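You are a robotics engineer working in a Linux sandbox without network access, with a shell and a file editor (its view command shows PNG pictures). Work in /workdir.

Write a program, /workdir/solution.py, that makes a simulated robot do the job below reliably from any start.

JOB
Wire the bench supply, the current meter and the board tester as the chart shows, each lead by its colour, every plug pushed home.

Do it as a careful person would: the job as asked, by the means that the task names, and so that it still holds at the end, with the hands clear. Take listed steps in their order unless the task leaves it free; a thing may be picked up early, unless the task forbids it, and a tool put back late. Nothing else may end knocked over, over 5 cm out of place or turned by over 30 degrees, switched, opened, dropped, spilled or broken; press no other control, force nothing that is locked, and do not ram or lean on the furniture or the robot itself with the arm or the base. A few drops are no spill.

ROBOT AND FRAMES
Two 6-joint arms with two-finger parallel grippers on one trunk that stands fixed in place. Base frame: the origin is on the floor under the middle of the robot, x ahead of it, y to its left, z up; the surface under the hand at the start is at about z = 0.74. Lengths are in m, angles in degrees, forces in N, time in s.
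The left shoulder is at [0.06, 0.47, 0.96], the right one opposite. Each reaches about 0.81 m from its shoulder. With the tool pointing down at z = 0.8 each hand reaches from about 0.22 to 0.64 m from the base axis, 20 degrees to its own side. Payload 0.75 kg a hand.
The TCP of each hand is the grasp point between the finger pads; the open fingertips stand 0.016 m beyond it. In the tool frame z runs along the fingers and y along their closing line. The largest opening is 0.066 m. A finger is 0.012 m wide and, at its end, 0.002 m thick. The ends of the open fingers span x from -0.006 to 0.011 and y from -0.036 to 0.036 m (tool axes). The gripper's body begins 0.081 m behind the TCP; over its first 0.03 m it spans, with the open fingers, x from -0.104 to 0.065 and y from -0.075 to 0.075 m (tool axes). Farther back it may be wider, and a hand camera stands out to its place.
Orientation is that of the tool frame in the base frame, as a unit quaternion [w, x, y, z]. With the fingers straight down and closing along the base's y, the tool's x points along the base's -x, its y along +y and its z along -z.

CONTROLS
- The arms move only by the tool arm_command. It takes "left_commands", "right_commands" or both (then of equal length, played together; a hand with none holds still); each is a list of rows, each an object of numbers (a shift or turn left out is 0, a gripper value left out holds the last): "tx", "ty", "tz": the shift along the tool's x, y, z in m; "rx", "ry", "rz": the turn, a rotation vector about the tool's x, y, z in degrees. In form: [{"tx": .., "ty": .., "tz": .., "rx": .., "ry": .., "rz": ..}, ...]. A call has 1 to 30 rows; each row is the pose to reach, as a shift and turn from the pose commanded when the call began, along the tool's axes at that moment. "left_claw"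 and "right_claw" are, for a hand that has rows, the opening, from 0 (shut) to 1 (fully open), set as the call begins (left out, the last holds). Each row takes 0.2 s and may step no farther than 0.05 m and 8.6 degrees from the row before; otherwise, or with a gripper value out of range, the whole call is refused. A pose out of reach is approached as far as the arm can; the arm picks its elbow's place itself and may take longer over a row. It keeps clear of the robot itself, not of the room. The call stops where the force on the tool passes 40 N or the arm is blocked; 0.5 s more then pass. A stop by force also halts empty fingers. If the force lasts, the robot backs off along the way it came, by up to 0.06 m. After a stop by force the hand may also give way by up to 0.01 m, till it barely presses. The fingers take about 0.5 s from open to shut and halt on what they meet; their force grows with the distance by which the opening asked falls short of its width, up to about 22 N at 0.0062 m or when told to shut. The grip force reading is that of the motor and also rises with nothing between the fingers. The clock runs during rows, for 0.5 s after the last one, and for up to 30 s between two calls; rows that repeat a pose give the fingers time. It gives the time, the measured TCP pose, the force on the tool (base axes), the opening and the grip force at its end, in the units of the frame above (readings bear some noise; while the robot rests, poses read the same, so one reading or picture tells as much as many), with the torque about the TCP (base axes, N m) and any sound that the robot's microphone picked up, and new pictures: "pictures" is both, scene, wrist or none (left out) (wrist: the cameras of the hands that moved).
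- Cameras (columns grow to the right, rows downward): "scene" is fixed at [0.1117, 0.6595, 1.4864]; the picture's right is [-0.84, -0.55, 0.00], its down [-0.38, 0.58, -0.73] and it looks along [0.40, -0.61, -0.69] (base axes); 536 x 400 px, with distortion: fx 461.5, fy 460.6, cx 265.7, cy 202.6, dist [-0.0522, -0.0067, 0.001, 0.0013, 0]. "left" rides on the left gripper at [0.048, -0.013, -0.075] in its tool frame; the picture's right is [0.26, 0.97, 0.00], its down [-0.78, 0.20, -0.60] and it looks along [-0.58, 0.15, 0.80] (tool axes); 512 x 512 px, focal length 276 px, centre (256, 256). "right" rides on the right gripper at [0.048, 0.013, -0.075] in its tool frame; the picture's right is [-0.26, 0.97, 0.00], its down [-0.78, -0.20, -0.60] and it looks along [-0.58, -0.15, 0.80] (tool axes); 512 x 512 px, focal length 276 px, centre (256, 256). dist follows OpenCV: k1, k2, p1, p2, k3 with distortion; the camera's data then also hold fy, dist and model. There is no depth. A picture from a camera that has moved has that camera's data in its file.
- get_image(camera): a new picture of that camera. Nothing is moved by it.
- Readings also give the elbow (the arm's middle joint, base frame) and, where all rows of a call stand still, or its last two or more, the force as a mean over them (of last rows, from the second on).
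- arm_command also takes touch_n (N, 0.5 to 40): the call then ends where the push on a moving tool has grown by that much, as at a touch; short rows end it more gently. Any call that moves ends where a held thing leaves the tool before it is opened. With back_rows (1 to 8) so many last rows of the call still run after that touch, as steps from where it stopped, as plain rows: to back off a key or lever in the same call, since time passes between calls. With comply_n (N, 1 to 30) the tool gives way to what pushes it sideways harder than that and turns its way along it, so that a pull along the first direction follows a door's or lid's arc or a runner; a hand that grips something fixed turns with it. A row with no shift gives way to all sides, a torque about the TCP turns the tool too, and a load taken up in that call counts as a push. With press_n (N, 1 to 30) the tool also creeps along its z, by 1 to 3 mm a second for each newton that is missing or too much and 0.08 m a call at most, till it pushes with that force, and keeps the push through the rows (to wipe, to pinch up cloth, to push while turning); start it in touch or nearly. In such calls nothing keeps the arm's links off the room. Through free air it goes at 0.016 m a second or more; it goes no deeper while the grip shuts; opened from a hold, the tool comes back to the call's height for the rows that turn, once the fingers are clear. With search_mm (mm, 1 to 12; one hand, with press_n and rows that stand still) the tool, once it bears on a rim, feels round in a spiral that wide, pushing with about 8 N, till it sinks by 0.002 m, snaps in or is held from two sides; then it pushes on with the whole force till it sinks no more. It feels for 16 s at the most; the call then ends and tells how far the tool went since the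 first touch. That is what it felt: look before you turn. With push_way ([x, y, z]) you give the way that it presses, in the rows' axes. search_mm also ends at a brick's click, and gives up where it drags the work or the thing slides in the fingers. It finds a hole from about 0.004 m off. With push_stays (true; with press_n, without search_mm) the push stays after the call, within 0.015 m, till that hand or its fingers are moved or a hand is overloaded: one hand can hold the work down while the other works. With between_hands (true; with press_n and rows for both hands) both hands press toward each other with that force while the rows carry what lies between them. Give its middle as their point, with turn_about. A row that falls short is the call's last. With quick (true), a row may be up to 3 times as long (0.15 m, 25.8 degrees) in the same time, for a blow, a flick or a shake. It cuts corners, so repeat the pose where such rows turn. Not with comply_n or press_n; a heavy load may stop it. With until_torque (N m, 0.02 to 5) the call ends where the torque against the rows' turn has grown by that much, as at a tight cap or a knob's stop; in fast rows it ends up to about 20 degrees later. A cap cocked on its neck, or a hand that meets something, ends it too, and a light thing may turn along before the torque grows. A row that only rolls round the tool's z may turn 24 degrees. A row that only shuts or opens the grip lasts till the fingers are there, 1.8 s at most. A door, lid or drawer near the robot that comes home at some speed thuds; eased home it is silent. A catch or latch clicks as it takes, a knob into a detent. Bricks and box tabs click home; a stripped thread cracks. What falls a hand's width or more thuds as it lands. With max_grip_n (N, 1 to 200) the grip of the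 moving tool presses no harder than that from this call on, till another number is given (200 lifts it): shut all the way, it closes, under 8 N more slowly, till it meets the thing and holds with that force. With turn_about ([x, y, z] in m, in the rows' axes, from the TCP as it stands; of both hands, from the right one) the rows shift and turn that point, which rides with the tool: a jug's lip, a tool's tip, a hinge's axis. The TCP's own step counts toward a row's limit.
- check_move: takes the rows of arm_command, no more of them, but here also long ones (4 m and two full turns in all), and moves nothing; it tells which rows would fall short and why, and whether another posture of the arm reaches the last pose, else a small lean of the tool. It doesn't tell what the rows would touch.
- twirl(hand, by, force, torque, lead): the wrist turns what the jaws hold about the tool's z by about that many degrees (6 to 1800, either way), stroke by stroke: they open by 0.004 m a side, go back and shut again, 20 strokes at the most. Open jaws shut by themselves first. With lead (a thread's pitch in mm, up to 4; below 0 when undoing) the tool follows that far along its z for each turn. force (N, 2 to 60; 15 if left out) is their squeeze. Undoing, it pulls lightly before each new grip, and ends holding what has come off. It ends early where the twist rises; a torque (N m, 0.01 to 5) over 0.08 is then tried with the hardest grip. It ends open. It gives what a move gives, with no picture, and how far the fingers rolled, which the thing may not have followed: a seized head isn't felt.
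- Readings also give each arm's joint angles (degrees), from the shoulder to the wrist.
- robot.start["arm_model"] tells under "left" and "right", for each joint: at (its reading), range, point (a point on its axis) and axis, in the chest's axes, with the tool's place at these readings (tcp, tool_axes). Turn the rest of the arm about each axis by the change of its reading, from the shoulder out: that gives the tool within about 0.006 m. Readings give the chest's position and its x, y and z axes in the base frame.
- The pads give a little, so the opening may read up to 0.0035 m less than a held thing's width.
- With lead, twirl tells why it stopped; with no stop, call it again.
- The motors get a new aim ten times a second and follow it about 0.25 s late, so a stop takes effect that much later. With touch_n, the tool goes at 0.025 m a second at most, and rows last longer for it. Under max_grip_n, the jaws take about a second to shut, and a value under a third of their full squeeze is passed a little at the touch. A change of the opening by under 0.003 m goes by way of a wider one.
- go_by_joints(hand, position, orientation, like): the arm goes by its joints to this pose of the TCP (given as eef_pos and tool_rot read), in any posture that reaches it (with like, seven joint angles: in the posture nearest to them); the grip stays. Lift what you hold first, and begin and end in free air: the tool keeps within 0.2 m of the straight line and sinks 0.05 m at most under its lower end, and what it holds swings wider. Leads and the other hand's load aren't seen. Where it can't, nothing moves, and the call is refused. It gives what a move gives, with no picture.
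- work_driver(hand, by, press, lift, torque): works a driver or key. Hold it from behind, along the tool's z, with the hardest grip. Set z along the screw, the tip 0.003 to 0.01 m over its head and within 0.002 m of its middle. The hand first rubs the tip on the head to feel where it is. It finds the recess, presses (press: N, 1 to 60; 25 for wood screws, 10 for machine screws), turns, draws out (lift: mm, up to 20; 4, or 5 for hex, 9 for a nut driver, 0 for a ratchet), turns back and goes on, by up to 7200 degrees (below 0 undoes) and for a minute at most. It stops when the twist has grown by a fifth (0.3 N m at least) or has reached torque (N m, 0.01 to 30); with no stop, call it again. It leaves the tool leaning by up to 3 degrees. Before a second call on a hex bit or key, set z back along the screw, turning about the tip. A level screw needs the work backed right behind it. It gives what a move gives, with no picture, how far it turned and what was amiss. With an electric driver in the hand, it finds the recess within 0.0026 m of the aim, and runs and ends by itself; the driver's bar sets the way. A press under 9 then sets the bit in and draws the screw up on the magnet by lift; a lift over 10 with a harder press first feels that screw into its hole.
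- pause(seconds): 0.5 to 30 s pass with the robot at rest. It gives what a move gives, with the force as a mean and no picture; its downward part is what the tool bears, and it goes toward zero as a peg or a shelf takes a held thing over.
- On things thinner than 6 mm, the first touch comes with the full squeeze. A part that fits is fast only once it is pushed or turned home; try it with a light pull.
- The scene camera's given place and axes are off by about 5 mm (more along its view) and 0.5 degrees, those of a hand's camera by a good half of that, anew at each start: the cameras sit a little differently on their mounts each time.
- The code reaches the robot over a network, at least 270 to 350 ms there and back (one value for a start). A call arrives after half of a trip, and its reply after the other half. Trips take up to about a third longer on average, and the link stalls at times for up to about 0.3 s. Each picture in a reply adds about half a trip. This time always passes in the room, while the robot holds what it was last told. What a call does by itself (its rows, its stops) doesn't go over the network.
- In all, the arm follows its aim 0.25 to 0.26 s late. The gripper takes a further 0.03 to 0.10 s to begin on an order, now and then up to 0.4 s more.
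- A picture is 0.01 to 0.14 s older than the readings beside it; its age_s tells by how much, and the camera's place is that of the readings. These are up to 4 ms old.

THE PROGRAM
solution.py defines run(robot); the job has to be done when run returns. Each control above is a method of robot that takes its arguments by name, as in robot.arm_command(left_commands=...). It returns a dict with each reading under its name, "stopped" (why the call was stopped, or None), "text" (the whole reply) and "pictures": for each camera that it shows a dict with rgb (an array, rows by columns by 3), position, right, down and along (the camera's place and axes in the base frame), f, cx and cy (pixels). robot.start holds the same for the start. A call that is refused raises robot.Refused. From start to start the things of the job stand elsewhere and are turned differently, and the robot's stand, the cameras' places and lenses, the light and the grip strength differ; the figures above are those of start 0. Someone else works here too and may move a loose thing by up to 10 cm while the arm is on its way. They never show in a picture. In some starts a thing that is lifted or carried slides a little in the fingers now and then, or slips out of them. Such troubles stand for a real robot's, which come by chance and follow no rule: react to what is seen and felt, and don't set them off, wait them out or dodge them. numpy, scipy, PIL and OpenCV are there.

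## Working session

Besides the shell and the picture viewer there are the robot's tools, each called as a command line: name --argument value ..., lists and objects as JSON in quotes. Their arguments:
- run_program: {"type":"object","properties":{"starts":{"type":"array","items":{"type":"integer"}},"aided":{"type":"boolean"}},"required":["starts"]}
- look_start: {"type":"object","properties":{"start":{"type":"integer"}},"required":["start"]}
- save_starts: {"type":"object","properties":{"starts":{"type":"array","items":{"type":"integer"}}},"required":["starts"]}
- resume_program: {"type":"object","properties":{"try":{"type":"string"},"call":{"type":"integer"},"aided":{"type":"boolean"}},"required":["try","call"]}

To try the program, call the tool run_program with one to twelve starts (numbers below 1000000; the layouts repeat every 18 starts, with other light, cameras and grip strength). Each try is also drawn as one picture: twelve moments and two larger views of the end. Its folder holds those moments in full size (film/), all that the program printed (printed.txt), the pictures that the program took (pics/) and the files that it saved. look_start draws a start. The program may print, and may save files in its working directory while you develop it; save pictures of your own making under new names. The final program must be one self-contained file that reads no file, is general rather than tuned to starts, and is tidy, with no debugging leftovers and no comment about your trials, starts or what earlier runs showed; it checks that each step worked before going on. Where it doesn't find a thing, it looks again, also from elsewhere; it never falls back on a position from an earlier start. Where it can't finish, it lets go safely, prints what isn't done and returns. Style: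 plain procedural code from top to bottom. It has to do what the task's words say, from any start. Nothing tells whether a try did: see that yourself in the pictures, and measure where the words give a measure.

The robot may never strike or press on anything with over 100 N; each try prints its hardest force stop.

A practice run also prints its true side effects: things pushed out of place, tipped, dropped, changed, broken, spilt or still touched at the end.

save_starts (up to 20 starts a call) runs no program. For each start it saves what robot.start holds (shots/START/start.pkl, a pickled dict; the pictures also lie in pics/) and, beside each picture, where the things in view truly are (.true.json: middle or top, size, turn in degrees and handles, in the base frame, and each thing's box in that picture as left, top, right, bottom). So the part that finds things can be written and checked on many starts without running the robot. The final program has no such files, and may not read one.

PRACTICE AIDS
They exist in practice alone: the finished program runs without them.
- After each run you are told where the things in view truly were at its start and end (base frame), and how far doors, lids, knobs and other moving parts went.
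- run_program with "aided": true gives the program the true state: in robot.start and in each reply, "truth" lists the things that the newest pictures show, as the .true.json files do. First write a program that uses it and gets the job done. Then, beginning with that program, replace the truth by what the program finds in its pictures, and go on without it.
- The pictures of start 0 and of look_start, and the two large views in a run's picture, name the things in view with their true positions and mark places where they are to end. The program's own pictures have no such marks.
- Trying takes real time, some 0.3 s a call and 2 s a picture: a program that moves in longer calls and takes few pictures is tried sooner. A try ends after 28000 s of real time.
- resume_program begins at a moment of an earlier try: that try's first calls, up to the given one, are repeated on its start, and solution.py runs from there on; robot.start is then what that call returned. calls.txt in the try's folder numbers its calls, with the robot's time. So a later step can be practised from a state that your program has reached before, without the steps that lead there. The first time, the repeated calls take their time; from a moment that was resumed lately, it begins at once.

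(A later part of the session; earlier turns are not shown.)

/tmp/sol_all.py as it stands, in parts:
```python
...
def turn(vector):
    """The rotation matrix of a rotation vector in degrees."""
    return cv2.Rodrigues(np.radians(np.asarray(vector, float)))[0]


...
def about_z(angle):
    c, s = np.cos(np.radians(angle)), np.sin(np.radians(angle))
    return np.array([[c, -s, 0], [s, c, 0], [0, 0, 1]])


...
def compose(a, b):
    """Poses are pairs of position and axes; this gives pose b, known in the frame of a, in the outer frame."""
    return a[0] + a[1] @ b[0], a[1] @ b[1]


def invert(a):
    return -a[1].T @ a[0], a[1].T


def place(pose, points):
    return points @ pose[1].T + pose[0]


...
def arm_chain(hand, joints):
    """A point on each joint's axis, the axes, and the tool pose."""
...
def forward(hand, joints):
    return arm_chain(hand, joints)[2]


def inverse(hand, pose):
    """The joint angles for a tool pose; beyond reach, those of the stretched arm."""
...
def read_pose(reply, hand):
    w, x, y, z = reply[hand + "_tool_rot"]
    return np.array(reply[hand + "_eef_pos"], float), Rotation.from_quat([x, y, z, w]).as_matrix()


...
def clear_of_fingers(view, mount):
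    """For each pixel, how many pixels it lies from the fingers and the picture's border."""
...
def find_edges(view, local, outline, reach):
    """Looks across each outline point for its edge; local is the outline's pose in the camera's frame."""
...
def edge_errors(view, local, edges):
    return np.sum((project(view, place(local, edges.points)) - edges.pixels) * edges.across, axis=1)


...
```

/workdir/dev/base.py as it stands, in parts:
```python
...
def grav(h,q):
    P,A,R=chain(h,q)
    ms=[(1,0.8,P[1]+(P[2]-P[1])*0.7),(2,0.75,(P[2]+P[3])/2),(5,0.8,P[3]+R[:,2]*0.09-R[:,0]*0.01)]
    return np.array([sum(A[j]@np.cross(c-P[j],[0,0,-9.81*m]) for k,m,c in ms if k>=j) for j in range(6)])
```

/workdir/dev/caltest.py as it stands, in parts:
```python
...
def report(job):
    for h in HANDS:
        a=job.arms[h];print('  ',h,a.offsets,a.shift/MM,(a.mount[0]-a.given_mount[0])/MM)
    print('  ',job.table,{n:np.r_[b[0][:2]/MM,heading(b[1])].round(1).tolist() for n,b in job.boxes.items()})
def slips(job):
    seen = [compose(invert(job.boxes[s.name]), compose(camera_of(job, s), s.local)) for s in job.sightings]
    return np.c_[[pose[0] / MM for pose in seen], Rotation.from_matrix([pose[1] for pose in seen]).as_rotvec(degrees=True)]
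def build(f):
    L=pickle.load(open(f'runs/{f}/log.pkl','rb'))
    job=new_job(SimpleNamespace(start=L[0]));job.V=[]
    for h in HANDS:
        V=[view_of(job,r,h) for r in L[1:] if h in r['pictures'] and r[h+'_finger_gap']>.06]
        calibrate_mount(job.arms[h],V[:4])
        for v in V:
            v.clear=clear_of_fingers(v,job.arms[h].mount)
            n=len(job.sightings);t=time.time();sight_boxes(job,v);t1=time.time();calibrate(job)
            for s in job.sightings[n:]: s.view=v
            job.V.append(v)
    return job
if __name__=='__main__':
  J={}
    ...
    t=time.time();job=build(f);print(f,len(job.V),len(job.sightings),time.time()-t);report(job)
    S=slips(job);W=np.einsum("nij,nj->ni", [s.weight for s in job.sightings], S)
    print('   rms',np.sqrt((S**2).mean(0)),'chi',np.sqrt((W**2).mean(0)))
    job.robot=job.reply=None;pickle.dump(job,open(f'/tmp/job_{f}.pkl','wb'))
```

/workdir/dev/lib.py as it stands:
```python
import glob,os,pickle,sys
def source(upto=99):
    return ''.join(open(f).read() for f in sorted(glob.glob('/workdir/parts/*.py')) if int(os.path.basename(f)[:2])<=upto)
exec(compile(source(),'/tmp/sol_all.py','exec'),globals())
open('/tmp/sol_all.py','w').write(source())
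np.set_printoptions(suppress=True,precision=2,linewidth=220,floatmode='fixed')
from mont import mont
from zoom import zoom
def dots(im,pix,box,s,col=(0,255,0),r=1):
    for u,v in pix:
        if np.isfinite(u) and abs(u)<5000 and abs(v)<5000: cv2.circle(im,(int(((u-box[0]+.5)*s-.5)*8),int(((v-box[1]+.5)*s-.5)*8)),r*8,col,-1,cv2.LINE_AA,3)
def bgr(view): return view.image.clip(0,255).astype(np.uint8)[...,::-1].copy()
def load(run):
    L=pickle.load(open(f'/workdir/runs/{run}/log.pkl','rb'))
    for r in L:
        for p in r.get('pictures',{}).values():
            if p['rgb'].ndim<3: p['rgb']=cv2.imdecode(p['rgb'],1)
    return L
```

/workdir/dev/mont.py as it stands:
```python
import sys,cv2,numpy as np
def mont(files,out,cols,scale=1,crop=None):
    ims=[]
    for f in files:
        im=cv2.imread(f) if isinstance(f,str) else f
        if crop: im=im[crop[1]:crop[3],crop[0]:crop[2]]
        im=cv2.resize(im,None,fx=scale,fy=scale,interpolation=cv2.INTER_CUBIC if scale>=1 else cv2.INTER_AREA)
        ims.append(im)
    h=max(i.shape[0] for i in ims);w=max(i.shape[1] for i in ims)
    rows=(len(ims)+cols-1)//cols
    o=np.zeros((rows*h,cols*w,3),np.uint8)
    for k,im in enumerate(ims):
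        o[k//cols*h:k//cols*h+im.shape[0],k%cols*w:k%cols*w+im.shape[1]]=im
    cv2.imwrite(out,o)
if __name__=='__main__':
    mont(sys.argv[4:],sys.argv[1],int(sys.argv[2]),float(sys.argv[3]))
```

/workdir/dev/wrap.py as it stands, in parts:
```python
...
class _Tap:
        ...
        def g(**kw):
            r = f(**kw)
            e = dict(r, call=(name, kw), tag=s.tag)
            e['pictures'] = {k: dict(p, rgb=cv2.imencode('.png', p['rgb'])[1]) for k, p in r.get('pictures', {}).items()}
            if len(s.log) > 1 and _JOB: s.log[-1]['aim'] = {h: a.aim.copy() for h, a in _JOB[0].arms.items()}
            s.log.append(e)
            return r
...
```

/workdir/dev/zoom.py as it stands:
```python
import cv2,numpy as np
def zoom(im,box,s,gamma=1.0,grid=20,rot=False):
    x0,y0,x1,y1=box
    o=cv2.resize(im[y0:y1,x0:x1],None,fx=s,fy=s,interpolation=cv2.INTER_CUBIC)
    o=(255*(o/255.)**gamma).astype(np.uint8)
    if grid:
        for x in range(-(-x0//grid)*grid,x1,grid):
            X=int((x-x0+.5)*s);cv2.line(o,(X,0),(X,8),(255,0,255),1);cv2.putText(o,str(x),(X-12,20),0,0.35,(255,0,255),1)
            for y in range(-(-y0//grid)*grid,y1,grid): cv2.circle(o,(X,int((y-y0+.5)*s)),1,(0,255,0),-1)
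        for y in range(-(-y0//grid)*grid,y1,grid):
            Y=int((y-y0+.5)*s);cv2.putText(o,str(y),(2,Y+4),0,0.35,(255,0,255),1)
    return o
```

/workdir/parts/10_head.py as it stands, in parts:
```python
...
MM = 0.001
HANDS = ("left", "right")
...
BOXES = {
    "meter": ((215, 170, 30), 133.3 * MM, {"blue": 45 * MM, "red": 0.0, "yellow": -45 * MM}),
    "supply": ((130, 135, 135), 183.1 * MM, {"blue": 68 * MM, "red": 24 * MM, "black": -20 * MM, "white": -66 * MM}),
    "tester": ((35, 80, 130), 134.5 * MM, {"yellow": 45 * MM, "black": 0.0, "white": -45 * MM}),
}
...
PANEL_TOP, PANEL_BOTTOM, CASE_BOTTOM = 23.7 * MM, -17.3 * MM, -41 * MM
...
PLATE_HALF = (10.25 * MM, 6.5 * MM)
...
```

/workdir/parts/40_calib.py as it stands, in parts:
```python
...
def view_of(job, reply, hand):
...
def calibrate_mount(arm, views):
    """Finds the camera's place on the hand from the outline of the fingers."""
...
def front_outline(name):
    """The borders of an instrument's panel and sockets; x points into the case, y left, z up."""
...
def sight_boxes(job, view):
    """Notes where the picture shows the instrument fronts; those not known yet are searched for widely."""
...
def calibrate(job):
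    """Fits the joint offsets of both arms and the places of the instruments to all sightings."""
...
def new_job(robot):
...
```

```bash
cd /workdir; cat > dev/t8.py <<'E'
import sys; sys.path.insert(0,'dev')
from lib import *
import base
for run in sys.argv[1:]:
  L=load(run)
  for h in HANDS:
    last=None;print(run,h)
    for r in L[1:]:
        if 'aim' not in r or h+'_eef_pos' not in r or r['call'][0]=='check_move': continue
        if r['call'][0]=='arm_command' and h+'_commands' not in r['call'][1]: continue
        q=inverse(h,read_pose(r,h));d=r['aim'][h]-q
        if last is not None: print('  ',r['call'][0][:3],'mv',np.round(q-last).astype(int),'d',d,'g2 %.1f'%base.grav(h,q)[1],'j5 %.0f'%q[4],r['stopped'] or '')
        last=q
E
python3 dev/t8.py 013_start0 | head -60
```

```text
013_start0 left
   arm mv [-28 -29  46   0 -18 -28] d [-0.19 -0.90  0.22  0.13 -0.22 -0.28] g2 2.3 j5 79 
   go_ mv [0 0 0 0 0 0] d [-0.18 -0.87  0.12  0.13 -0.15 -0.28] g2 2.3 j5 78 
   arm mv [ 38  34 -14 -41 -23  71] d [ 0.13 -0.12 -1.17 -0.21  0.15 -0.01] g2 5.6 j5 55 
   arm mv [  5  19 -29   5   1 -16] d [ 0.13 -0.22 -1.06 -0.36  0.04 -0.02] g2 7.7 j5 56 
   arm mv [-31 -12  45 -22 -35  12] d [ 0.02 -1.30  0.23 -0.71 -0.12  0.61] g2 5.5 j5 21 
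   arm mv [  6   9 -11   5   4   1] d [ 0.14 -0.35 -0.68 -0.10  0.24 -0.00] g2 6.4 j5 25 
   arm mv [-10  -4 -14  53  33 -57] d [-0.23 -1.62 -1.06  0.15  0.42 -0.33] g2 6.6 j5 59 
   arm mv [ 15   7  -8 -22   5  76] d [ 0.17 -0.36 -0.77 -0.36  0.09  0.25] g2 7.1 j5 64 
   arm mv [ -27  -16   29   56  -31 -145] d [ 27.41  15.60 -29.83 -56.57  30.93 145.54] g2 5.5 j5 33 
   arm mv [ -4  -4   8  16  -9 -41] d [-0.26 -1.48  0.14  0.50 -0.04 -0.66] g2 5.0 j5 24 
   arm mv [ 27  14 -19 -82  25 137] d [ -27.64  -15.02   18.67   82.10  -25.11 -137.84] g2 6.2 j5 49 
   arm mv [ 3  2 -1 -6  3 10] d [ 0.10 -0.35 -0.57 -0.38 -0.01  0.30] g2 6.3 j5 52 
   arm mv [  6 -12  27 -42 -23  57] d [-0.16 -1.39  0.14 -0.14 -0.16  0.10] g2 4.7 j5 29 
   arm mv [ -25   -3  -18   69   17 -146] d [ 24.77   1.89  18.44 -69.22 -17.28 146.16] g2 5.2 j5 46 
   arm mv [-13   0  -4  22   6 -46] d [-0.18 -1.01 -0.81  0.26  0.13 -0.23] g2 5.3 j5 52 
   arm mv [ 39  22 -19 -47  -9 140] d [ -38.94  -23.29   18.02   47.09    9.63 -140.66] g2 7.4 j5 42 
   arm mv [ 2  2 -2 -4 -1 10] d [ 0.10 -0.47 -0.59 -0.26 -0.14  0.13] g2 7.5 j5 41 
   arm mv [  1   9 -13   3   4  -3] d [ 0.08 -0.43 -0.93  0.05  0.17 -0.33] g2 8.3 j5 45 
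   arm mv [ -9 -14  23  34 -27 -77] d [-0.13 -1.91  0.12  0.29 -0.26 -0.32] g2 7.1 j5 18 
   arm mv [ 10  14 -40  -8  56  86] d [ 0.09 -0.32 -1.04 -0.17  0.35 -0.12] g2 8.5 j5 74 
   arm mv [ -5 -15  40   1 -51 -27] d [ 0.06 -1.87  0.08 -0.09 -0.17  0.08] g2 7.1 j5 23 
   arm mv [ 19   6  -9 -36  27  38] d [ 0.24 -0.32 -0.80 -0.27  0.37  0.39] g2 7.5 j5 50 
   arm mv [ -35  -18   10   59   -1 -143] d [ 35.57  17.62 -11.23 -59.71   1.61 143.38] g2 6.3 j5 48 
   arm mv [ -4  -1   2   6   0 -13] d [-0.12 -1.75  0.06  0.06 -0.11 -0.15] g2 6.1 j5 48 
   arm mv [ 15 -10  -2 -19  24 102] d [ 0.18 -1.41 -1.14 -0.29  0.51  0.25] g2 5.3 j5 72 
   arm mv [ -4  -2   7   8 -11 -97] d [-0.27 -1.44  0.04  0.46 -0.27 -0.36] g2 5.0 j5 61 
   arm mv [ -1 -16   4   2  16 -29] d [-0.24 -0.97 -0.14  0.31  0.43 -0.41] g2 3.5 j5 77 
   arm mv [  4  45 -38   1  -4  -8] d [ 0.08 -0.30 -0.90  0.17 -0.13 -0.14] g2 7.7 j5 72 
   arm mv [-19 -53  46 -10   7 107] d [  18.96   52.32  -46.56   10.12   -7.58 -106.80] g2 2.6 j5 80 
   arm mv [-2 -3  2  0  0  5] d [-0.30 -0.80 -0.10 -0.05  0.27  0.24] g2 2.3 j5 80 
013_start0 right
   go_ mv [0 0 0 0 0 0] d [-0.07 -0.35  0.08  0.12 -0.19 -0.06] g2 6.4 j5 97 
   arm mv [-38 -39  56   0 -18 -38] d [-0.07 -0.78 -0.03 -0.03 -0.15 -0.23] g2 2.3 j5 78 
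   arm mv [ 38  34 -15 -41 -23  70] d [ 0.23 -0.27 -0.81 -0.40 -0.03  0.36] g2 5.6 j5 55 
   arm mv [  5  19 -29   4   1 -16] d [-0.03 -0.53 -0.42  0.08 -0.22 -0.09] g2 7.7 j5 57 
   arm mv [-20  -7  35 -12 -29   9] d [-0.15 -1.47  0.04 -0.28 -0.26  0.15] g2 6.2 j5 27 
   arm mv [  4  10 -12   3   4  -1] d [-0.12 -0.37 -0.51  0.08 -0.28 -0.27] g2 7.1 j5 31 
   arm mv [-10  -4 -13  45  29 -46] d [-0.09 -1.89 -0.69  0.30  0.19 -0.11] g2 7.3 j5 61 
   arm mv [ 13  11 -15 -20  10  71] d [ 0.09 -0.65 -0.35 -0.22 -0.08  0.05] g2 8.1 j5 71 
   arm mv [ -23  -24   44   50  -46 -141] d [ 23.09  23.06 -44.58 -49.88  45.86 141.55] g2 5.8 j5 25 
   arm mv [ -1  -3   6  10  -8 -25] d [ 0.04 -1.50  0.10 -0.51 -0.48  0.46] g2 5.4 j5 17 
   arm mv [ 25  20 -28 -72  41 125] d [ 0.12 -0.21 -0.89 -0.23  0.44  0.18] g2 7.2 j5 57 
   arm mv [  8 -13  28 -30 -24  46] d [ 0.03 -1.49  0.02 -0.40 -0.32  0.19] g2 5.6 j5 33 
   arm mv [ -29   -7  -12   62   13 -145] d [ 28.74   5.05  12.44 -62.33 -13.54 145.04] g2 5.7 j5 46 
   arm mv [ -7   0  -1  11   2 -25] d [-0.05 -1.42 -0.75  0.11  0.16 -0.38] g2 5.7 j5 49 
   arm mv [ 34  31 -36 -43   1 134] d [ -34.45  -32.92   35.74   43.47   -0.68 -134.69] g2 8.5 j5 49 
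   arm mv [0 0 0 0 0 0] d [ 0.03 -0.50 -0.43 -0.41 -0.13  0.20] g2 8.5 j5 49 
   arm mv [  0  12 -19   3   6  -5] d [ 0.16 -0.55 -0.53 -0.17 -0.25  0.19] g2 9.3 j5 56 
   arm mv [ -7 -18  33  22 -32 -59] d [ 0.02 -2.07 -0.08 -0.08 -0.12  0.23] g2 8.0 j5 24 
   arm mv [  7  18 -49   0  60  75] d [ 0.14 -0.69 -0.39 -0.27 -0.15  0.46] g2 9.3 j5 84 
   arm mv [ -3 -18  46  -3 -54 -21] d [-0.12 -2.12  0.09 -0.08 -0.64 -0.22] g2 8.0 j5 30 
   arm mv [ 16  10 -17 -27  28  22] d [ 0.07 -0.49 -0.57 -0.28  0.03  0.11] g2 8.7 j5 58 
   arm mv [ -33  -25   26   55  -11 -137] d [ 33.55  24.67 -26.43 -54.86  11.04 136.88] g2 6.9 j5 47 
   arm mv [0 0 0 0 0 0] d [-0.17 -1.76 -0.10  0.33 -0.18 -0.37] g2 6.9 j5 47 
   arm mv [  6 -16   7 -15  23  89] d [ 0.23 -1.50 -0.01 -0.17  0.37  0.32] g2 5.4 j5 69 
   arm mv [ -4  -3   8   8 -12 -97] d [-0.08 -1.26 -0.21  0.23 -0.04 -0.27] g2 5.0 j5 58 
   arm mv [ -1 -16   4   2  16 -30] d [-0.07 -0.95 -0.12  0.12 -0.00 -0.16] g2 3.5 j5 74 
   arm mv [  3  45 -38   0  -4  -7] d [ 0.07 -0.50 -0.52  0.26 -0.43 -0.32] g2 7.8 j5 70 
   arm mv [-19 -53  46 -10   7 106] d [  19.04   52.33  -46.91    9.88   -7.35 -106.61] g2 2.6 j5 77 
```

```bash
cd /workdir; cat > dev/t8.py <<'E'
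import sys; sys.path.insert(0,'dev')
from lib import *
import base
for run in sys.argv[1:]:
  L=load(run)
  for h in HANDS:
    last=None;R=[]
    for r in L[1:]:
        if 'aim' not in r or h+'_eef_pos' not in r or r['call'][0]=='check_move': continue
        if r['call'][0]=='arm_command' and h+'_commands' not in r['call'][1]: continue
        q=inverse(h,read_pose(r,h));d=r['aim'][h]-q
        if abs(d).max()>6: continue
        P=arm_chain(h,q)[0]
        if last is not None: R.append(np.r_[q-last,d,np.hypot(*(P[3]-P[0])[:2])])
        last=q
    R=np.array(R);o=f'{run} {h[0]}'
    for j in range(6):
        for s in (-1,1):
            m=R[:,j]*s>2
            if j==1: c=np.polyfit(R[m,12],R[m,6+j],1);o+=' [%.2f %.2f sd%.2f]'%(np.polyval(c,.25),np.polyval(c,.55),(np.polyval(c,R[m,12])-R[m,6+j]).std())
            else: o+=' %.2f(%.2f)'%(R[m,6+j].mean(),R[m,6+j].std())
        o+=' |'
    print(o)
E
python3 dev/t8.py 013_start0 013_start4 013_start10
cat > dev/t9.py <<'E'
import sys; sys.path.insert(0,'dev')
from lib import *
from caltest import report,slips
def build(f):
    L=load(f)
    job=new_job(SimpleNamespace(start=L[0]));job.V=[]
    for h in HANDS:
        V=[view_of(job,r,h) for r in L[1:] if h in r.get('pictures',{}) and r[h+'_finger_gap']>.06 and r['tag']=='']
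        calibrate_mount(job.arms[h],V[:6])
        for v in V:
            v.clear=clear_of_fingers(v,job.arms[h].mount)
            n=len(job.sightings);sight_boxes(job,v)
            if n<12 or len(job.sightings)>n+0 and V.index(v)<4: calibrate(job)
            for s in job.sightings[n:]: s.view=v
            job.V.append(v)
    calibrate(job)
    return job
if __name__=='__main__':
  for f in sys.argv[1:]:
    job=build(f);print(f,len(job.V),len(job.sightings));report(job)
    S=slips(job);W=np.einsum("nij,nj->ni", [s.weight for s in job.sightings], S)
    print('   rms',np.sqrt((S**2).mean(0)),'chi',np.sqrt((W**2).mean(0)))
    job.robot=job.reply=None;pickle.dump(job,open(f'/tmp/job_{f}.pkl','wb'))
E
time python3 dev/t9.py 013_start0 013_start4 013_start10
```

```text
013_start0 l -0.16(0.11) 0.11(0.10) | [-0.96 -2.30 sd0.20] [-0.23 -0.37 sd0.09] | -0.89(0.19) 0.08(0.12) | -0.28(0.17) 0.15(0.26) | -0.13(0.12) 0.27(0.15) | -0.26(0.19) 0.21(0.20) |
013_start0 r -0.09(0.07) 0.08(0.10) | [-0.86 -2.40 sd0.11] [0.03 -0.59 sd0.08] | -0.57(0.17) -0.03(0.09) | -0.25(0.12) 0.04(0.25) | -0.27(0.19) 0.05(0.22) | -0.11(0.25) 0.20(0.13) |
013_start4 l -0.11(0.04) 0.03(0.11) | [-0.87 -2.11 sd0.31] [-0.25 -0.38 sd0.08] | -0.77(0.17) -0.03(0.10) | -0.22(0.35) 0.25(0.14) | -0.14(0.19) 0.19(0.16) | -0.12(0.44) 0.03(0.25) |
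013_start4 r -0.21(0.07) 0.16(0.07) | [-1.02 -2.22 sd0.10] [0.03 -0.41 sd0.12] | -0.91(0.20) -0.04(0.13) | -0.28(0.16) 0.22(0.19) | -0.22(0.14) 0.25(0.14) | -0.27(0.24) 0.18(0.21) |
013_start10 l -0.16(0.13) 0.15(0.08) | [-0.97 -2.35 sd0.16] [-0.02 -0.37 sd0.09] | -0.83(0.15) -0.07(0.19) | -0.23(0.27) 0.22(0.34) | -0.17(0.15) 0.23(0.19) | -0.33(0.35) 0.18(0.32) |
013_start10 r -0.11(0.14) 0.06(0.04) | [-1.01 -2.34 sd0.21] [-0.05 -0.40 sd0.13] | -0.69(0.30) -0.09(0.24) | -0.29(0.26) 0.21(0.36) | -0.19(0.16) 0.12(0.23) | -0.24(0.31) 0.28(0.26) |Traceback (most recent call last):
  File "/workdir/dev/t9.py", line 20, in <module>
    job=build(f);print(f,len(job.V),len(job.sightings));report(job)
  File "/workdir/dev/t9.py", line 13, in build
    if n<12 or len(job.sightings)>n+0 and V.index(v)<4: calibrate(job)
                                          ~~~~~~~^^^
ValueError: The truth value of an array with more than one element is ambiguous. Use a.any() or a.all()

real	0m7.736s
user	0m7.672s
sys	0m0.252s
```

```bash
cd /workdir; sed -i 's/        for v in V:/        for k,v in enumerate(V):/; s/if n<12 or len(job.sightings)>n+0 and V.index(v)<4:/if k<5:/' dev/t9.py; time python3 dev/t9.py 013_start0 013_start4 013_start10
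cat > dev/t10.py <<'E'
import sys; sys.path.insert(0,'dev')
from lib import *
from caltest import slips
import base
from scipy.sparse import lil_matrix
TR={'013_start0':(0,0),'013_start4':(50,50),'013_start10':(0,-50)}
OB=[];JOBS={}
for f in TR:
    job=JOBS[f]=pickle.load(open(f'/tmp/job_{f}.pkl','rb'))
    S=slips(job)
    for s,e in zip(job.sightings,S):
        if np.linalg.norm(s.weight@e)>25: print('drop',f,s.name,e);continue
        o=front_outline(s.name);ed=find_edges(s.view,s.local,o,2)
        err=edge_errors(s.view,s.local,ed);m=(abs(err)<1)&(ed.weight>.4)
        ed=SimpleNamespace(points=ed.points[m],pixels=ed.pixels[m],across=ed.across[m],weight=ed.weight[m])
        OB.append((f,s,ed));s.view.image=s.view.clear=None;s.g=base.grav(s.hand,s.joints)
pickle.dump((OB,{f:(j.arms,j.boxes) for f,j in JOBS.items()}),open('/tmp/ob.pkl','wb'))
E
python3 dev/t10.py
```

```text
013_start0 34 39
   left [ 0.77 -0.52 -0.21 -0.01 -1.71 -2.08] [-0.04  1.92 -0.23] [ 1.95 -0.52 -3.03]
   right [-0.56 -0.17 -0.80  0.54  1.24 -0.63] [ 0.04 -1.92 -1.60] [ 3.76 -4.82 -6.05]
   0.7450280886916547 {'meter': [495.1, 250.9, -0.7], 'supply': [492.0, 36.1, -0.6], 'tester': [490.8, -178.9, -0.5]}
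   rms [0.89 0.76 0.44 0.26 1.74 0.39] chi [2.27 2.18 1.42 0.95 3.50 1.23]
013_start4 34 34
   left [-0.04 -0.57 -0.54  0.79  0.13 -3.11] [-0.04  2.31 -2.70] [ 0.14  2.69 -3.42]
   right [-1.38 -0.20 -0.56  3.68  0.49 -4.14] [ 0.04 -2.31  0.51] [-0.30 -0.95 -2.13]
   0.7451317429968085 {'meter': [542.8, 304.8, -0.4], 'supply': [541.1, 89.6, -0.2], 'tester': [541.1, -125.3, -0.1]}
   rms [1.04 0.78 0.67 0.23 1.62 0.38] chi [2.22 1.91 2.12 1.22 3.20 1.04]
013_start10 34 38
   left [-0.16 -0.04 -0.74  0.96  0.80  1.78] [ 0.03  0.40 -0.70] [-1.70 -0.05 -1.54]
   right [ 1.07 -0.08 -0.43 -3.29  0.54 -0.23] [-0.03 -0.40 -0.78] [ 2.41  0.93 -2.75]
   0.7439189798897207 {'meter': [490.0, 202.4, -0.2], 'supply': [488.8, -12.4, -0.1], 'tester': [489.1, -227.1, -0.2]}
   rms [0.82 1.00 0.64 0.23 1.82 0.41] chi [2.10 2.45 1.75 0.94 3.88 1.15]
real	0m50.065s
user	0m49.321s
sys	0m0.876s
Traceback (most recent call last):
  File "/workdir/dev/t10.py", line 13, in <module>
    o=front_outline(s.name);ed=find_edges(s.view,s.local,o,2)
                               ~~~~~~~~~~^^^^^^^^^^^^^^^^^^^^
  File "/tmp/sol_all.py", line 186, in find_edges
    profile = sum(sample(view.image, line + k * along[:, None]) for k in (-1, 0, 1)) / 3
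              ~~~^^^^^^^^^^^^^^^^^^^^^^^^^^^^^^^^^^^^^^^^^^^^^^^^^^^^^^^^^^^^^^^^^^^
  File "/tmp/sol_all.py", line 186, in <genexpr>
    profile = sum(sample(view.image, line + k * along[:, None]) for k in (-1, 0, 1)) / 3
                  ~~~~~~^^^^^^^^^^^^^^^^^^^^^^^^^^^^^^^^^^^^^^^
  File "/tmp/sol_all.py", line 144, in sample
    values = cv2.remap(image, grid, None, cv2.INTER_LINEAR, borderValue=0)
cv2.error: OpenCV(4.12.0) /io/opencv/modules/imgproc/src/imgwarp.cpp:694: error: (-215:Assertion failed) !ssize.empty() in function 'remapBilinear'
```

```bash
cd /workdir; sed -i 's/s.view.image=s.view.clear=None;s.g=/s.g=/; s/^pickle.dump((OB/for _,s,_ in OB: s.view.image=s.view.clear=None\npickle.dump((OB/' dev/t10.py; python3 dev/t10.py
cat > dev/t11.py <<'E'
import sys; sys.path.insert(0,'dev')
from lib import *
OB,JB=pickle.load(open('/tmp/ob.pkl','rb'))
TR={'013_start0':(0,0),'013_start4':(50,50),'013_start10':(0,-50)}
# classify points
names=list(BOXES)
G={}  # name -> (value0, sigma)
def par(n,s,v=0.): G.setdefault(n,(len(G),s,v));return G[n][0]
for f,s,e in OB:
    col,w,so=BOXES[s.name];P=e.points;D=[]
    for p in P:
        d=[]
        if abs(abs(p[1])-w/2)<1e-6: d=[(par(f'{s.name}.side{int(np.sign(p[1]))}',1),(0,1,0))]
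        elif abs(p[2]-PANEL_TOP)<1e-6: d=[(par(f'{s.name}.top',1),(0,0,1))]
        elif abs(p[2]-PANEL_BOTTOM)<1e-6: d=[(par(f'{s.name}.bot',1),(0,0,1))]
        else:
            k=min(so,key=lambda k:abs(so[k]-p[1]));r=p-[0,so[k],0]
            d=[(par(f'{s.name}.{k}.y',.05 if so[k]==0 else .5),(0,1,0)),(par(f'{s.name}.{k}.z',.05 if so[k]==0 else .5),(0,0,1)),(par(f'x.{k=="white"}',2),(1,0,0))]
            if k=='white': d.append((par('plate.w',1),(0,np.sign(r[1]),0)) if abs(abs(r[1])-PLATE_HALF[0])<1e-6 else (par('plate.h',1),(0,0,np.sign(r[2]))))
            else: d.append((par(f'ring.{k}',1),r/np.linalg.norm(r)))
        D.append(d)
    e.D=D
NG=len(G)
for f,s,e in OB:
    e.M=np.zeros((len(e.D),3,NG))
    for i,d in enumerate(e.D):
        for k,v in d: e.M[i,:,k]=v
mode=sys.argv[1]
for f in TR:
    for h in HANDS:
        for j in range(6): par(f'{f[9:]}{h[0]}.off{j}',3,JB[f][0][h].offsets[j])
        for j in range(3): par(f'{f[9:]}{h[0]}.base{j}',5 if 'b' in mode else .01)
        for j in range(6): par(f'{f[9:]}{h[0]}.mount{j}',(3 if 'm' in mode else .3) if j<3 else .15)
        par(f'{f[9:]}{h[0]}.f',1 if 'f' in mode else .001)
for j in range(6): par(f'sag{j}',1 if 's' in mode else 1e-4)
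for j in range(6): par(f'back{j}',1 if 'k' in mode else 1e-4)
for j in range(3): par(f'hand{j}',3 if 'h' in mode else 1e-3)
for j in range(2): par(f'pp{j}',1 if 'p' in mode else 1e-3)
for n in names:
    for j in range(3): par(f'box.{n}{j}',(.3 if n=='meter' else 3) if j<2 else .2)
par('boxz',.3)
ix={k:v[0] for k,v in G.items()};sig=np.array([v[1] for v in G.values()]);x=np.array([v[2] for v in G.values()])
Y={'meter':255,'supply':40,'tester':-175}
def rs(x,f,s,e):
    t=f[9:]+s.hand[0];a=x[ix[t+'.off0']:][:16]
    q=s.joints+a[:6]+x[ix['sag0']:][:6]*s.g+x[ix['back0']:][:6]*np.tanh(s.g/.03)
    p,R=forward(s.hand,q);m=JB[f][0][s.hand].mount
    cam=compose((p+a[6:9]*MM,R),(m[0]+(a[9:12]+x[ix['hand0']:][:3])*MM,turn(a[12:15])@m[1]))
    b=x[ix[f'box.{s.name}0']:][:3]
    box=(np.array([492+TR[f][0]+b[0],Y[s.name]+TR[f][1]+b[1],784+x[ix['boxz']]])*MM,about_z(b[2]))
    P=place(compose(invert(cam),box),e.points+e.M@x[:NG]*MM)
    pix=P[:,:2]/P[:,2:]*s.view.focal*(1+a[15]/100)+s.view.centre+x[ix['pp0']:][:2]
    return np.sum((pix-e.pixels)*e.across,1)
for it in range(5):
    H=np.diag(sig**-2.);g=x/sig**2;ALL=[]
    for f,s,e in OB:
        t=f[9:]+s.hand[0]
        act=[i for k,i in ix.items() if (i<NG and e.M[:,:,i].any()) or k.startswith((t+'.','sag','back','hand','pp',f'box.{s.name}','boxz'))]
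        r=rs(x,f,s,e);J=np.zeros((len(r),len(act)))
        for c,i in enumerate(act):
            y=x.copy();y[i]+=1e-3;J[:,c]=(rs(y,f,s,e)-r)/1e-3
        w=1/(1+(r/(3 if it<2 else .7))**2)/1.0**2
        H[np.ix_(act,act)]+=J.T@(J*w[:,None]);g[act]+=J.T@(w*r);ALL.append(r)
    x=x-np.linalg.solve(H,g)
print(mode,'rms',np.sqrt(np.mean(np.concatenate(ALL)**2)),'med',np.median(abs(np.concatenate(ALL))))
if 'v' in mode: print({k:round(x[i],2) for k,i in ix.items() if i<NG})
for f in TR:
    for h in 'lr': print('  ',f[9:]+h,x[ix[f[9:]+h+'.off0']:][:16])
print('   sag',x[ix['sag0']:][:6],'back',x[ix['back0']:][:6],'hand',x[ix['hand0']:][:5],'box',x[ix['box.meter0']:])
E
for m in v bs bshk; do python3 dev/t11.py $m | sed 's/np.float64//g'; done
```

```text
v rms 0.3939016087675079 med 0.20893127097391956
{'meter.blue.y': (-0.09), 'meter.blue.z': (0.33), 'x.False': (-0.26), 'ring.blue': (0.26), 'meter.red.y': (-0.04), 'meter.red.z': (0.15), 'ring.red': (0.22), 'meter.yellow.y': (-0.04), 'meter.yellow.z': (0.25), 'ring.yellow': (0.16), 'meter.top': (0.39), 'meter.side-1': (-0.19), 'meter.bot': (-0.18), 'meter.side1': (0.14), 'supply.blue.y': (0.01), 'supply.blue.z': (0.08), 'supply.red.y': (0.04), 'supply.red.z': (0.06), 'supply.black.y': (-0.04), 'supply.black.z': (0.05), 'ring.black': (0.22), 'supply.top': (0.24), 'supply.bot': (-0.56), 'supply.side1': (0.39), 'supply.white.y': (-0.09), 'supply.white.z': (0.02), 'x.True': (-0.31), 'plate.h': (-0.07), 'plate.w': (0.15), 'supply.side-1': (-0.4), 'tester.yellow.y': (0.02), 'tester.yellow.z': (-0.15), 'tester.black.y': (0.0), 'tester.black.z': (-0.11), 'tester.top': (0.05), 'tester.bot': (-0.81), 'tester.side1': (-0.13), 'tester.white.y': (-0.04), 'tester.white.z': (-0.25), 'tester.side-1': (-1.3)}
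   0l [ 0.53 -0.58  0.35  0.08 -1.87 -2.09 -0.01  0.00  0.00  0.87  0.86  0.75  0.26 -0.11 -0.23  0.00]
   0r [-0.50  0.20 -0.58  0.53  0.83 -0.49  0.00  0.00 -0.00 -0.64  0.13  0.26 -0.05 -0.00 -0.05 -0.00]
   4l [-0.18 -0.05 -0.43  0.85 -0.15 -2.97 -0.00 -0.00 -0.00 -0.37 -0.14  0.81  0.08 -0.01  0.05  0.00]
   4r [-1.59 -0.28  0.09  3.78  0.12 -4.12 -0.00 -0.00  0.00 -0.04 -0.66  0.02 -0.13 -0.11  0.13  0.00]
   10l [-0.48  0.44 -0.85  0.95  0.59  1.75  0.01 -0.00  0.00 -1.06 -0.14 -0.91  0.09  0.01  0.08 -0.00]
   10r [ 0.91  0.11 -0.34 -3.30  0.18 -0.04  0.00  0.00 -0.00 -0.86  0.52  0.85  0.00  0.03 -0.17  0.00]
   sag [ 0.00 -0.00 -0.00  0.00 -0.00 -0.00] back [ 0.00 -0.00 -0.00  0.00 -0.00 -0.00] hand [-0.00  0.00  0.00 -0.00  0.00] box [ 1.12 -1.39 -0.17  0.68 -1.34 -0.25 -0.16 -1.52 -0.21  1.47]
bs rms 0.2751075520081756 med 0.15754577433074612
   0l [ 0.08 -0.25 -0.17  0.00 -1.85 -2.15 -6.08  0.57 -2.62  0.00  0.24 -0.08  0.14 -0.05 -0.05 -0.00]
   0r [-0.22  0.24 -0.55  0.55  0.84 -0.47  1.96 -0.47 -1.11 -0.58  0.07  0.27 -0.06 -0.02 -0.04  0.00]
   4l [-0.37 -0.20 -0.51  0.84 -0.07 -3.05 -2.49  0.18 -4.42 -0.53 -0.10  0.16  0.05 -0.06  0.05  0.00]
   4r [-1.40  0.05 -0.06  3.73 -0.03 -4.05  0.26 -1.17  0.68 -0.37 -0.29  0.02 -0.08 -0.05  0.03  0.00]
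   10l [-0.33  0.27 -0.50  0.99  0.53  1.89  1.20  0.82 -0.64 -0.63  0.25 -0.09  0.13 -0.03 -0.02 -0.00]
   10r [ 1.00  0.20 -0.16 -3.25  0.20 -0.15  2.04  2.52 -0.07 -0.54 -0.19  0.29 -0.13  0.05  0.01  0.00]
   sag [ 0.00 -0.00 -0.00 -0.02 -0.02 -2.38] back [ 0.00  0.00 -0.00  0.00 -0.00 -0.00] hand [-0.00 -0.00  0.00 -0.00 -0.00] box [ 0.01 -0.01 -0.03  0.05 -0.02 -0.04  0.01 -0.18 -0.02  0.03]
bshk rms 0.2736368671857208 med 0.15404448897588527
   0l [ 0.06 -0.26 -0.05  0.01 -1.86 -2.17 -6.14  0.53 -2.82  0.48  0.18 -0.16  0.14 -0.06 -0.06 -0.00]
   0r [-0.24  0.23 -0.44  0.55  0.83 -0.49  1.82 -0.34 -1.30 -0.17  0.11  0.17 -0.05 -0.02 -0.03 -0.00]
   4l [-0.38 -0.21 -0.40  0.84 -0.08 -3.07 -2.54  0.07 -4.60 -0.06 -0.13  0.05  0.05 -0.06  0.04  0.00]
   4r [-1.43  0.05  0.05  3.73 -0.05 -4.07  0.05 -1.00  0.53  0.00 -0.22 -0.10 -0.06 -0.05  0.04 -0.00]
   10l [-0.35  0.26 -0.39  0.99  0.52  1.86  1.07  0.73 -0.78 -0.19  0.20 -0.17  0.13 -0.03 -0.03 -0.00]
   10r [ 0.99  0.18 -0.04 -3.25  0.19 -0.17  1.99  2.62 -0.28 -0.07 -0.14  0.21 -0.12  0.04  0.03  0.00]
   sag [ 0.00 -0.01  0.01 -0.09  0.02  0.01] back [ 0.00  0.03 -0.14  0.02 -0.00 -0.20] hand [-0.63  0.01 -0.10 -0.00 -0.00] box [ 0.01 -0.01 -0.02  0.08  0.02 -0.04  0.02 -0.10 -0.02  0.03]
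```

```bash
cd /workdir; python3 dev/t11.py bhpv | sed 's/np.float64//g'; python3 dev/t11.py bhfp | sed 's/np.float64//g'
```

```text
bhpv rms 0.27681980806916234 med 0.15646237378676223
{'meter.blue.y': (-0.01), 'meter.blue.z': (0.13), 'x.False': (-0.28), 'ring.blue': (0.26), 'meter.red.y': (-0.0), 'meter.red.z': (0.06), 'ring.red': (0.23), 'meter.yellow.y': (0.0), 'meter.yellow.z': (0.09), 'ring.yellow': (0.17), 'meter.top': (0.19), 'meter.side-1': (-0.14), 'meter.bot': (-0.34), 'meter.side1': (0.2), 'supply.blue.y': (0.02), 'supply.blue.z': (0.04), 'supply.red.y': (0.03), 'supply.red.z': (0.03), 'supply.black.y': (-0.04), 'supply.black.z': (0.03), 'ring.black': (0.22), 'supply.top': (0.19), 'supply.bot': (-0.58), 'supply.side1': (0.42), 'supply.white.y': (-0.04), 'supply.white.z': (0.03), 'x.True': (-0.38), 'plate.h': (-0.06), 'plate.w': (0.12), 'supply.side-1': (-0.39), 'tester.yellow.y': (0.02), 'tester.yellow.z': (-0.08), 'tester.black.y': (0.0), 'tester.black.z': (-0.06), 'tester.top': (0.15), 'tester.bot': (-0.75), 'tester.side1': (-0.17), 'tester.white.y': (-0.02), 'tester.white.z': (-0.11), 'tester.side-1': (-1.33)}
   0l [ 0.08 -0.31 -0.13 -0.00 -1.86 -2.17 -5.95  0.48 -2.57  0.45  0.24 -0.18  0.16 -0.01 -0.07 -0.00]
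   0r [-0.21  0.17 -0.50  0.55  0.82 -0.45  2.10 -0.31 -1.09 -0.13  0.09  0.17 -0.05  0.03 -0.03 -0.00]
   4l [-0.37 -0.26 -0.48  0.84 -0.08 -3.07 -2.39  0.13 -4.41 -0.07 -0.12  0.07  0.07 -0.02  0.04  0.00]
   4r [-1.41 -0.03  0.00  3.72 -0.06 -4.04  0.28 -0.92  0.72  0.05 -0.28 -0.05 -0.06 -0.00  0.05 -0.00]
   10l [-0.33  0.20 -0.46  0.98  0.52  1.87  1.30  0.74 -0.72 -0.19  0.23 -0.22  0.14  0.01 -0.04 -0.00]
   10r [ 1.01  0.13 -0.11 -3.25  0.18 -0.14  2.17  2.67 -0.00 -0.11 -0.15  0.21 -0.11  0.10  0.03  0.00]
   sag [ 0.00 -0.00 -0.00  0.00 -0.00 -0.00] back [ 0.00 -0.00 -0.00  0.00 -0.00 -0.00] hand [-0.49 -0.05  0.24 -0.15 -0.18] box [ 0.01 -0.01 -0.02  0.09  0.02 -0.05 -0.01 -0.11 -0.03  0.03]
bhfp rms 0.27592462970007947 med 0.15591137457326462
   0l [ 0.06 -0.30 -0.13 -0.01 -1.87 -2.17 -6.02  0.37 -2.47  0.24  0.31  0.08  0.16 -0.01 -0.07 -0.29]
   0r [-0.22  0.18 -0.50  0.54  0.82 -0.46  2.04 -0.26 -1.02 -0.16  0.05  0.20 -0.04  0.02 -0.02 -0.13]
   4l [-0.37 -0.25 -0.48  0.84 -0.08 -3.07 -2.39  0.18 -4.38  0.12 -0.17 -0.17  0.06 -0.03  0.04  0.06]
   4r [-1.41 -0.03  0.00  3.72 -0.06 -4.03  0.25 -0.91  0.77  0.07 -0.29 -0.09 -0.05 -0.01  0.05 -0.08]
   10l [-0.33  0.21 -0.46  0.98  0.51  1.87  1.29  0.73 -0.61 -0.28  0.26 -0.09  0.15  0.00 -0.04 -0.18]
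   10r [ 1.01  0.13 -0.11 -3.25  0.17 -0.14  2.18  2.65  0.02  0.00 -0.16  0.07 -0.10  0.09  0.03 -0.02]
   sag [ 0.00 -0.00 -0.00  0.00 -0.00 -0.00] back [ 0.00 -0.00 -0.00  0.00 -0.00 -0.00] hand [-0.63 -0.04  0.42 -0.16 -0.10] box [ 0.01 -0.01 -0.02  0.11  0.03 -0.05 -0.01 -0.10 -0.03  0.03]
```

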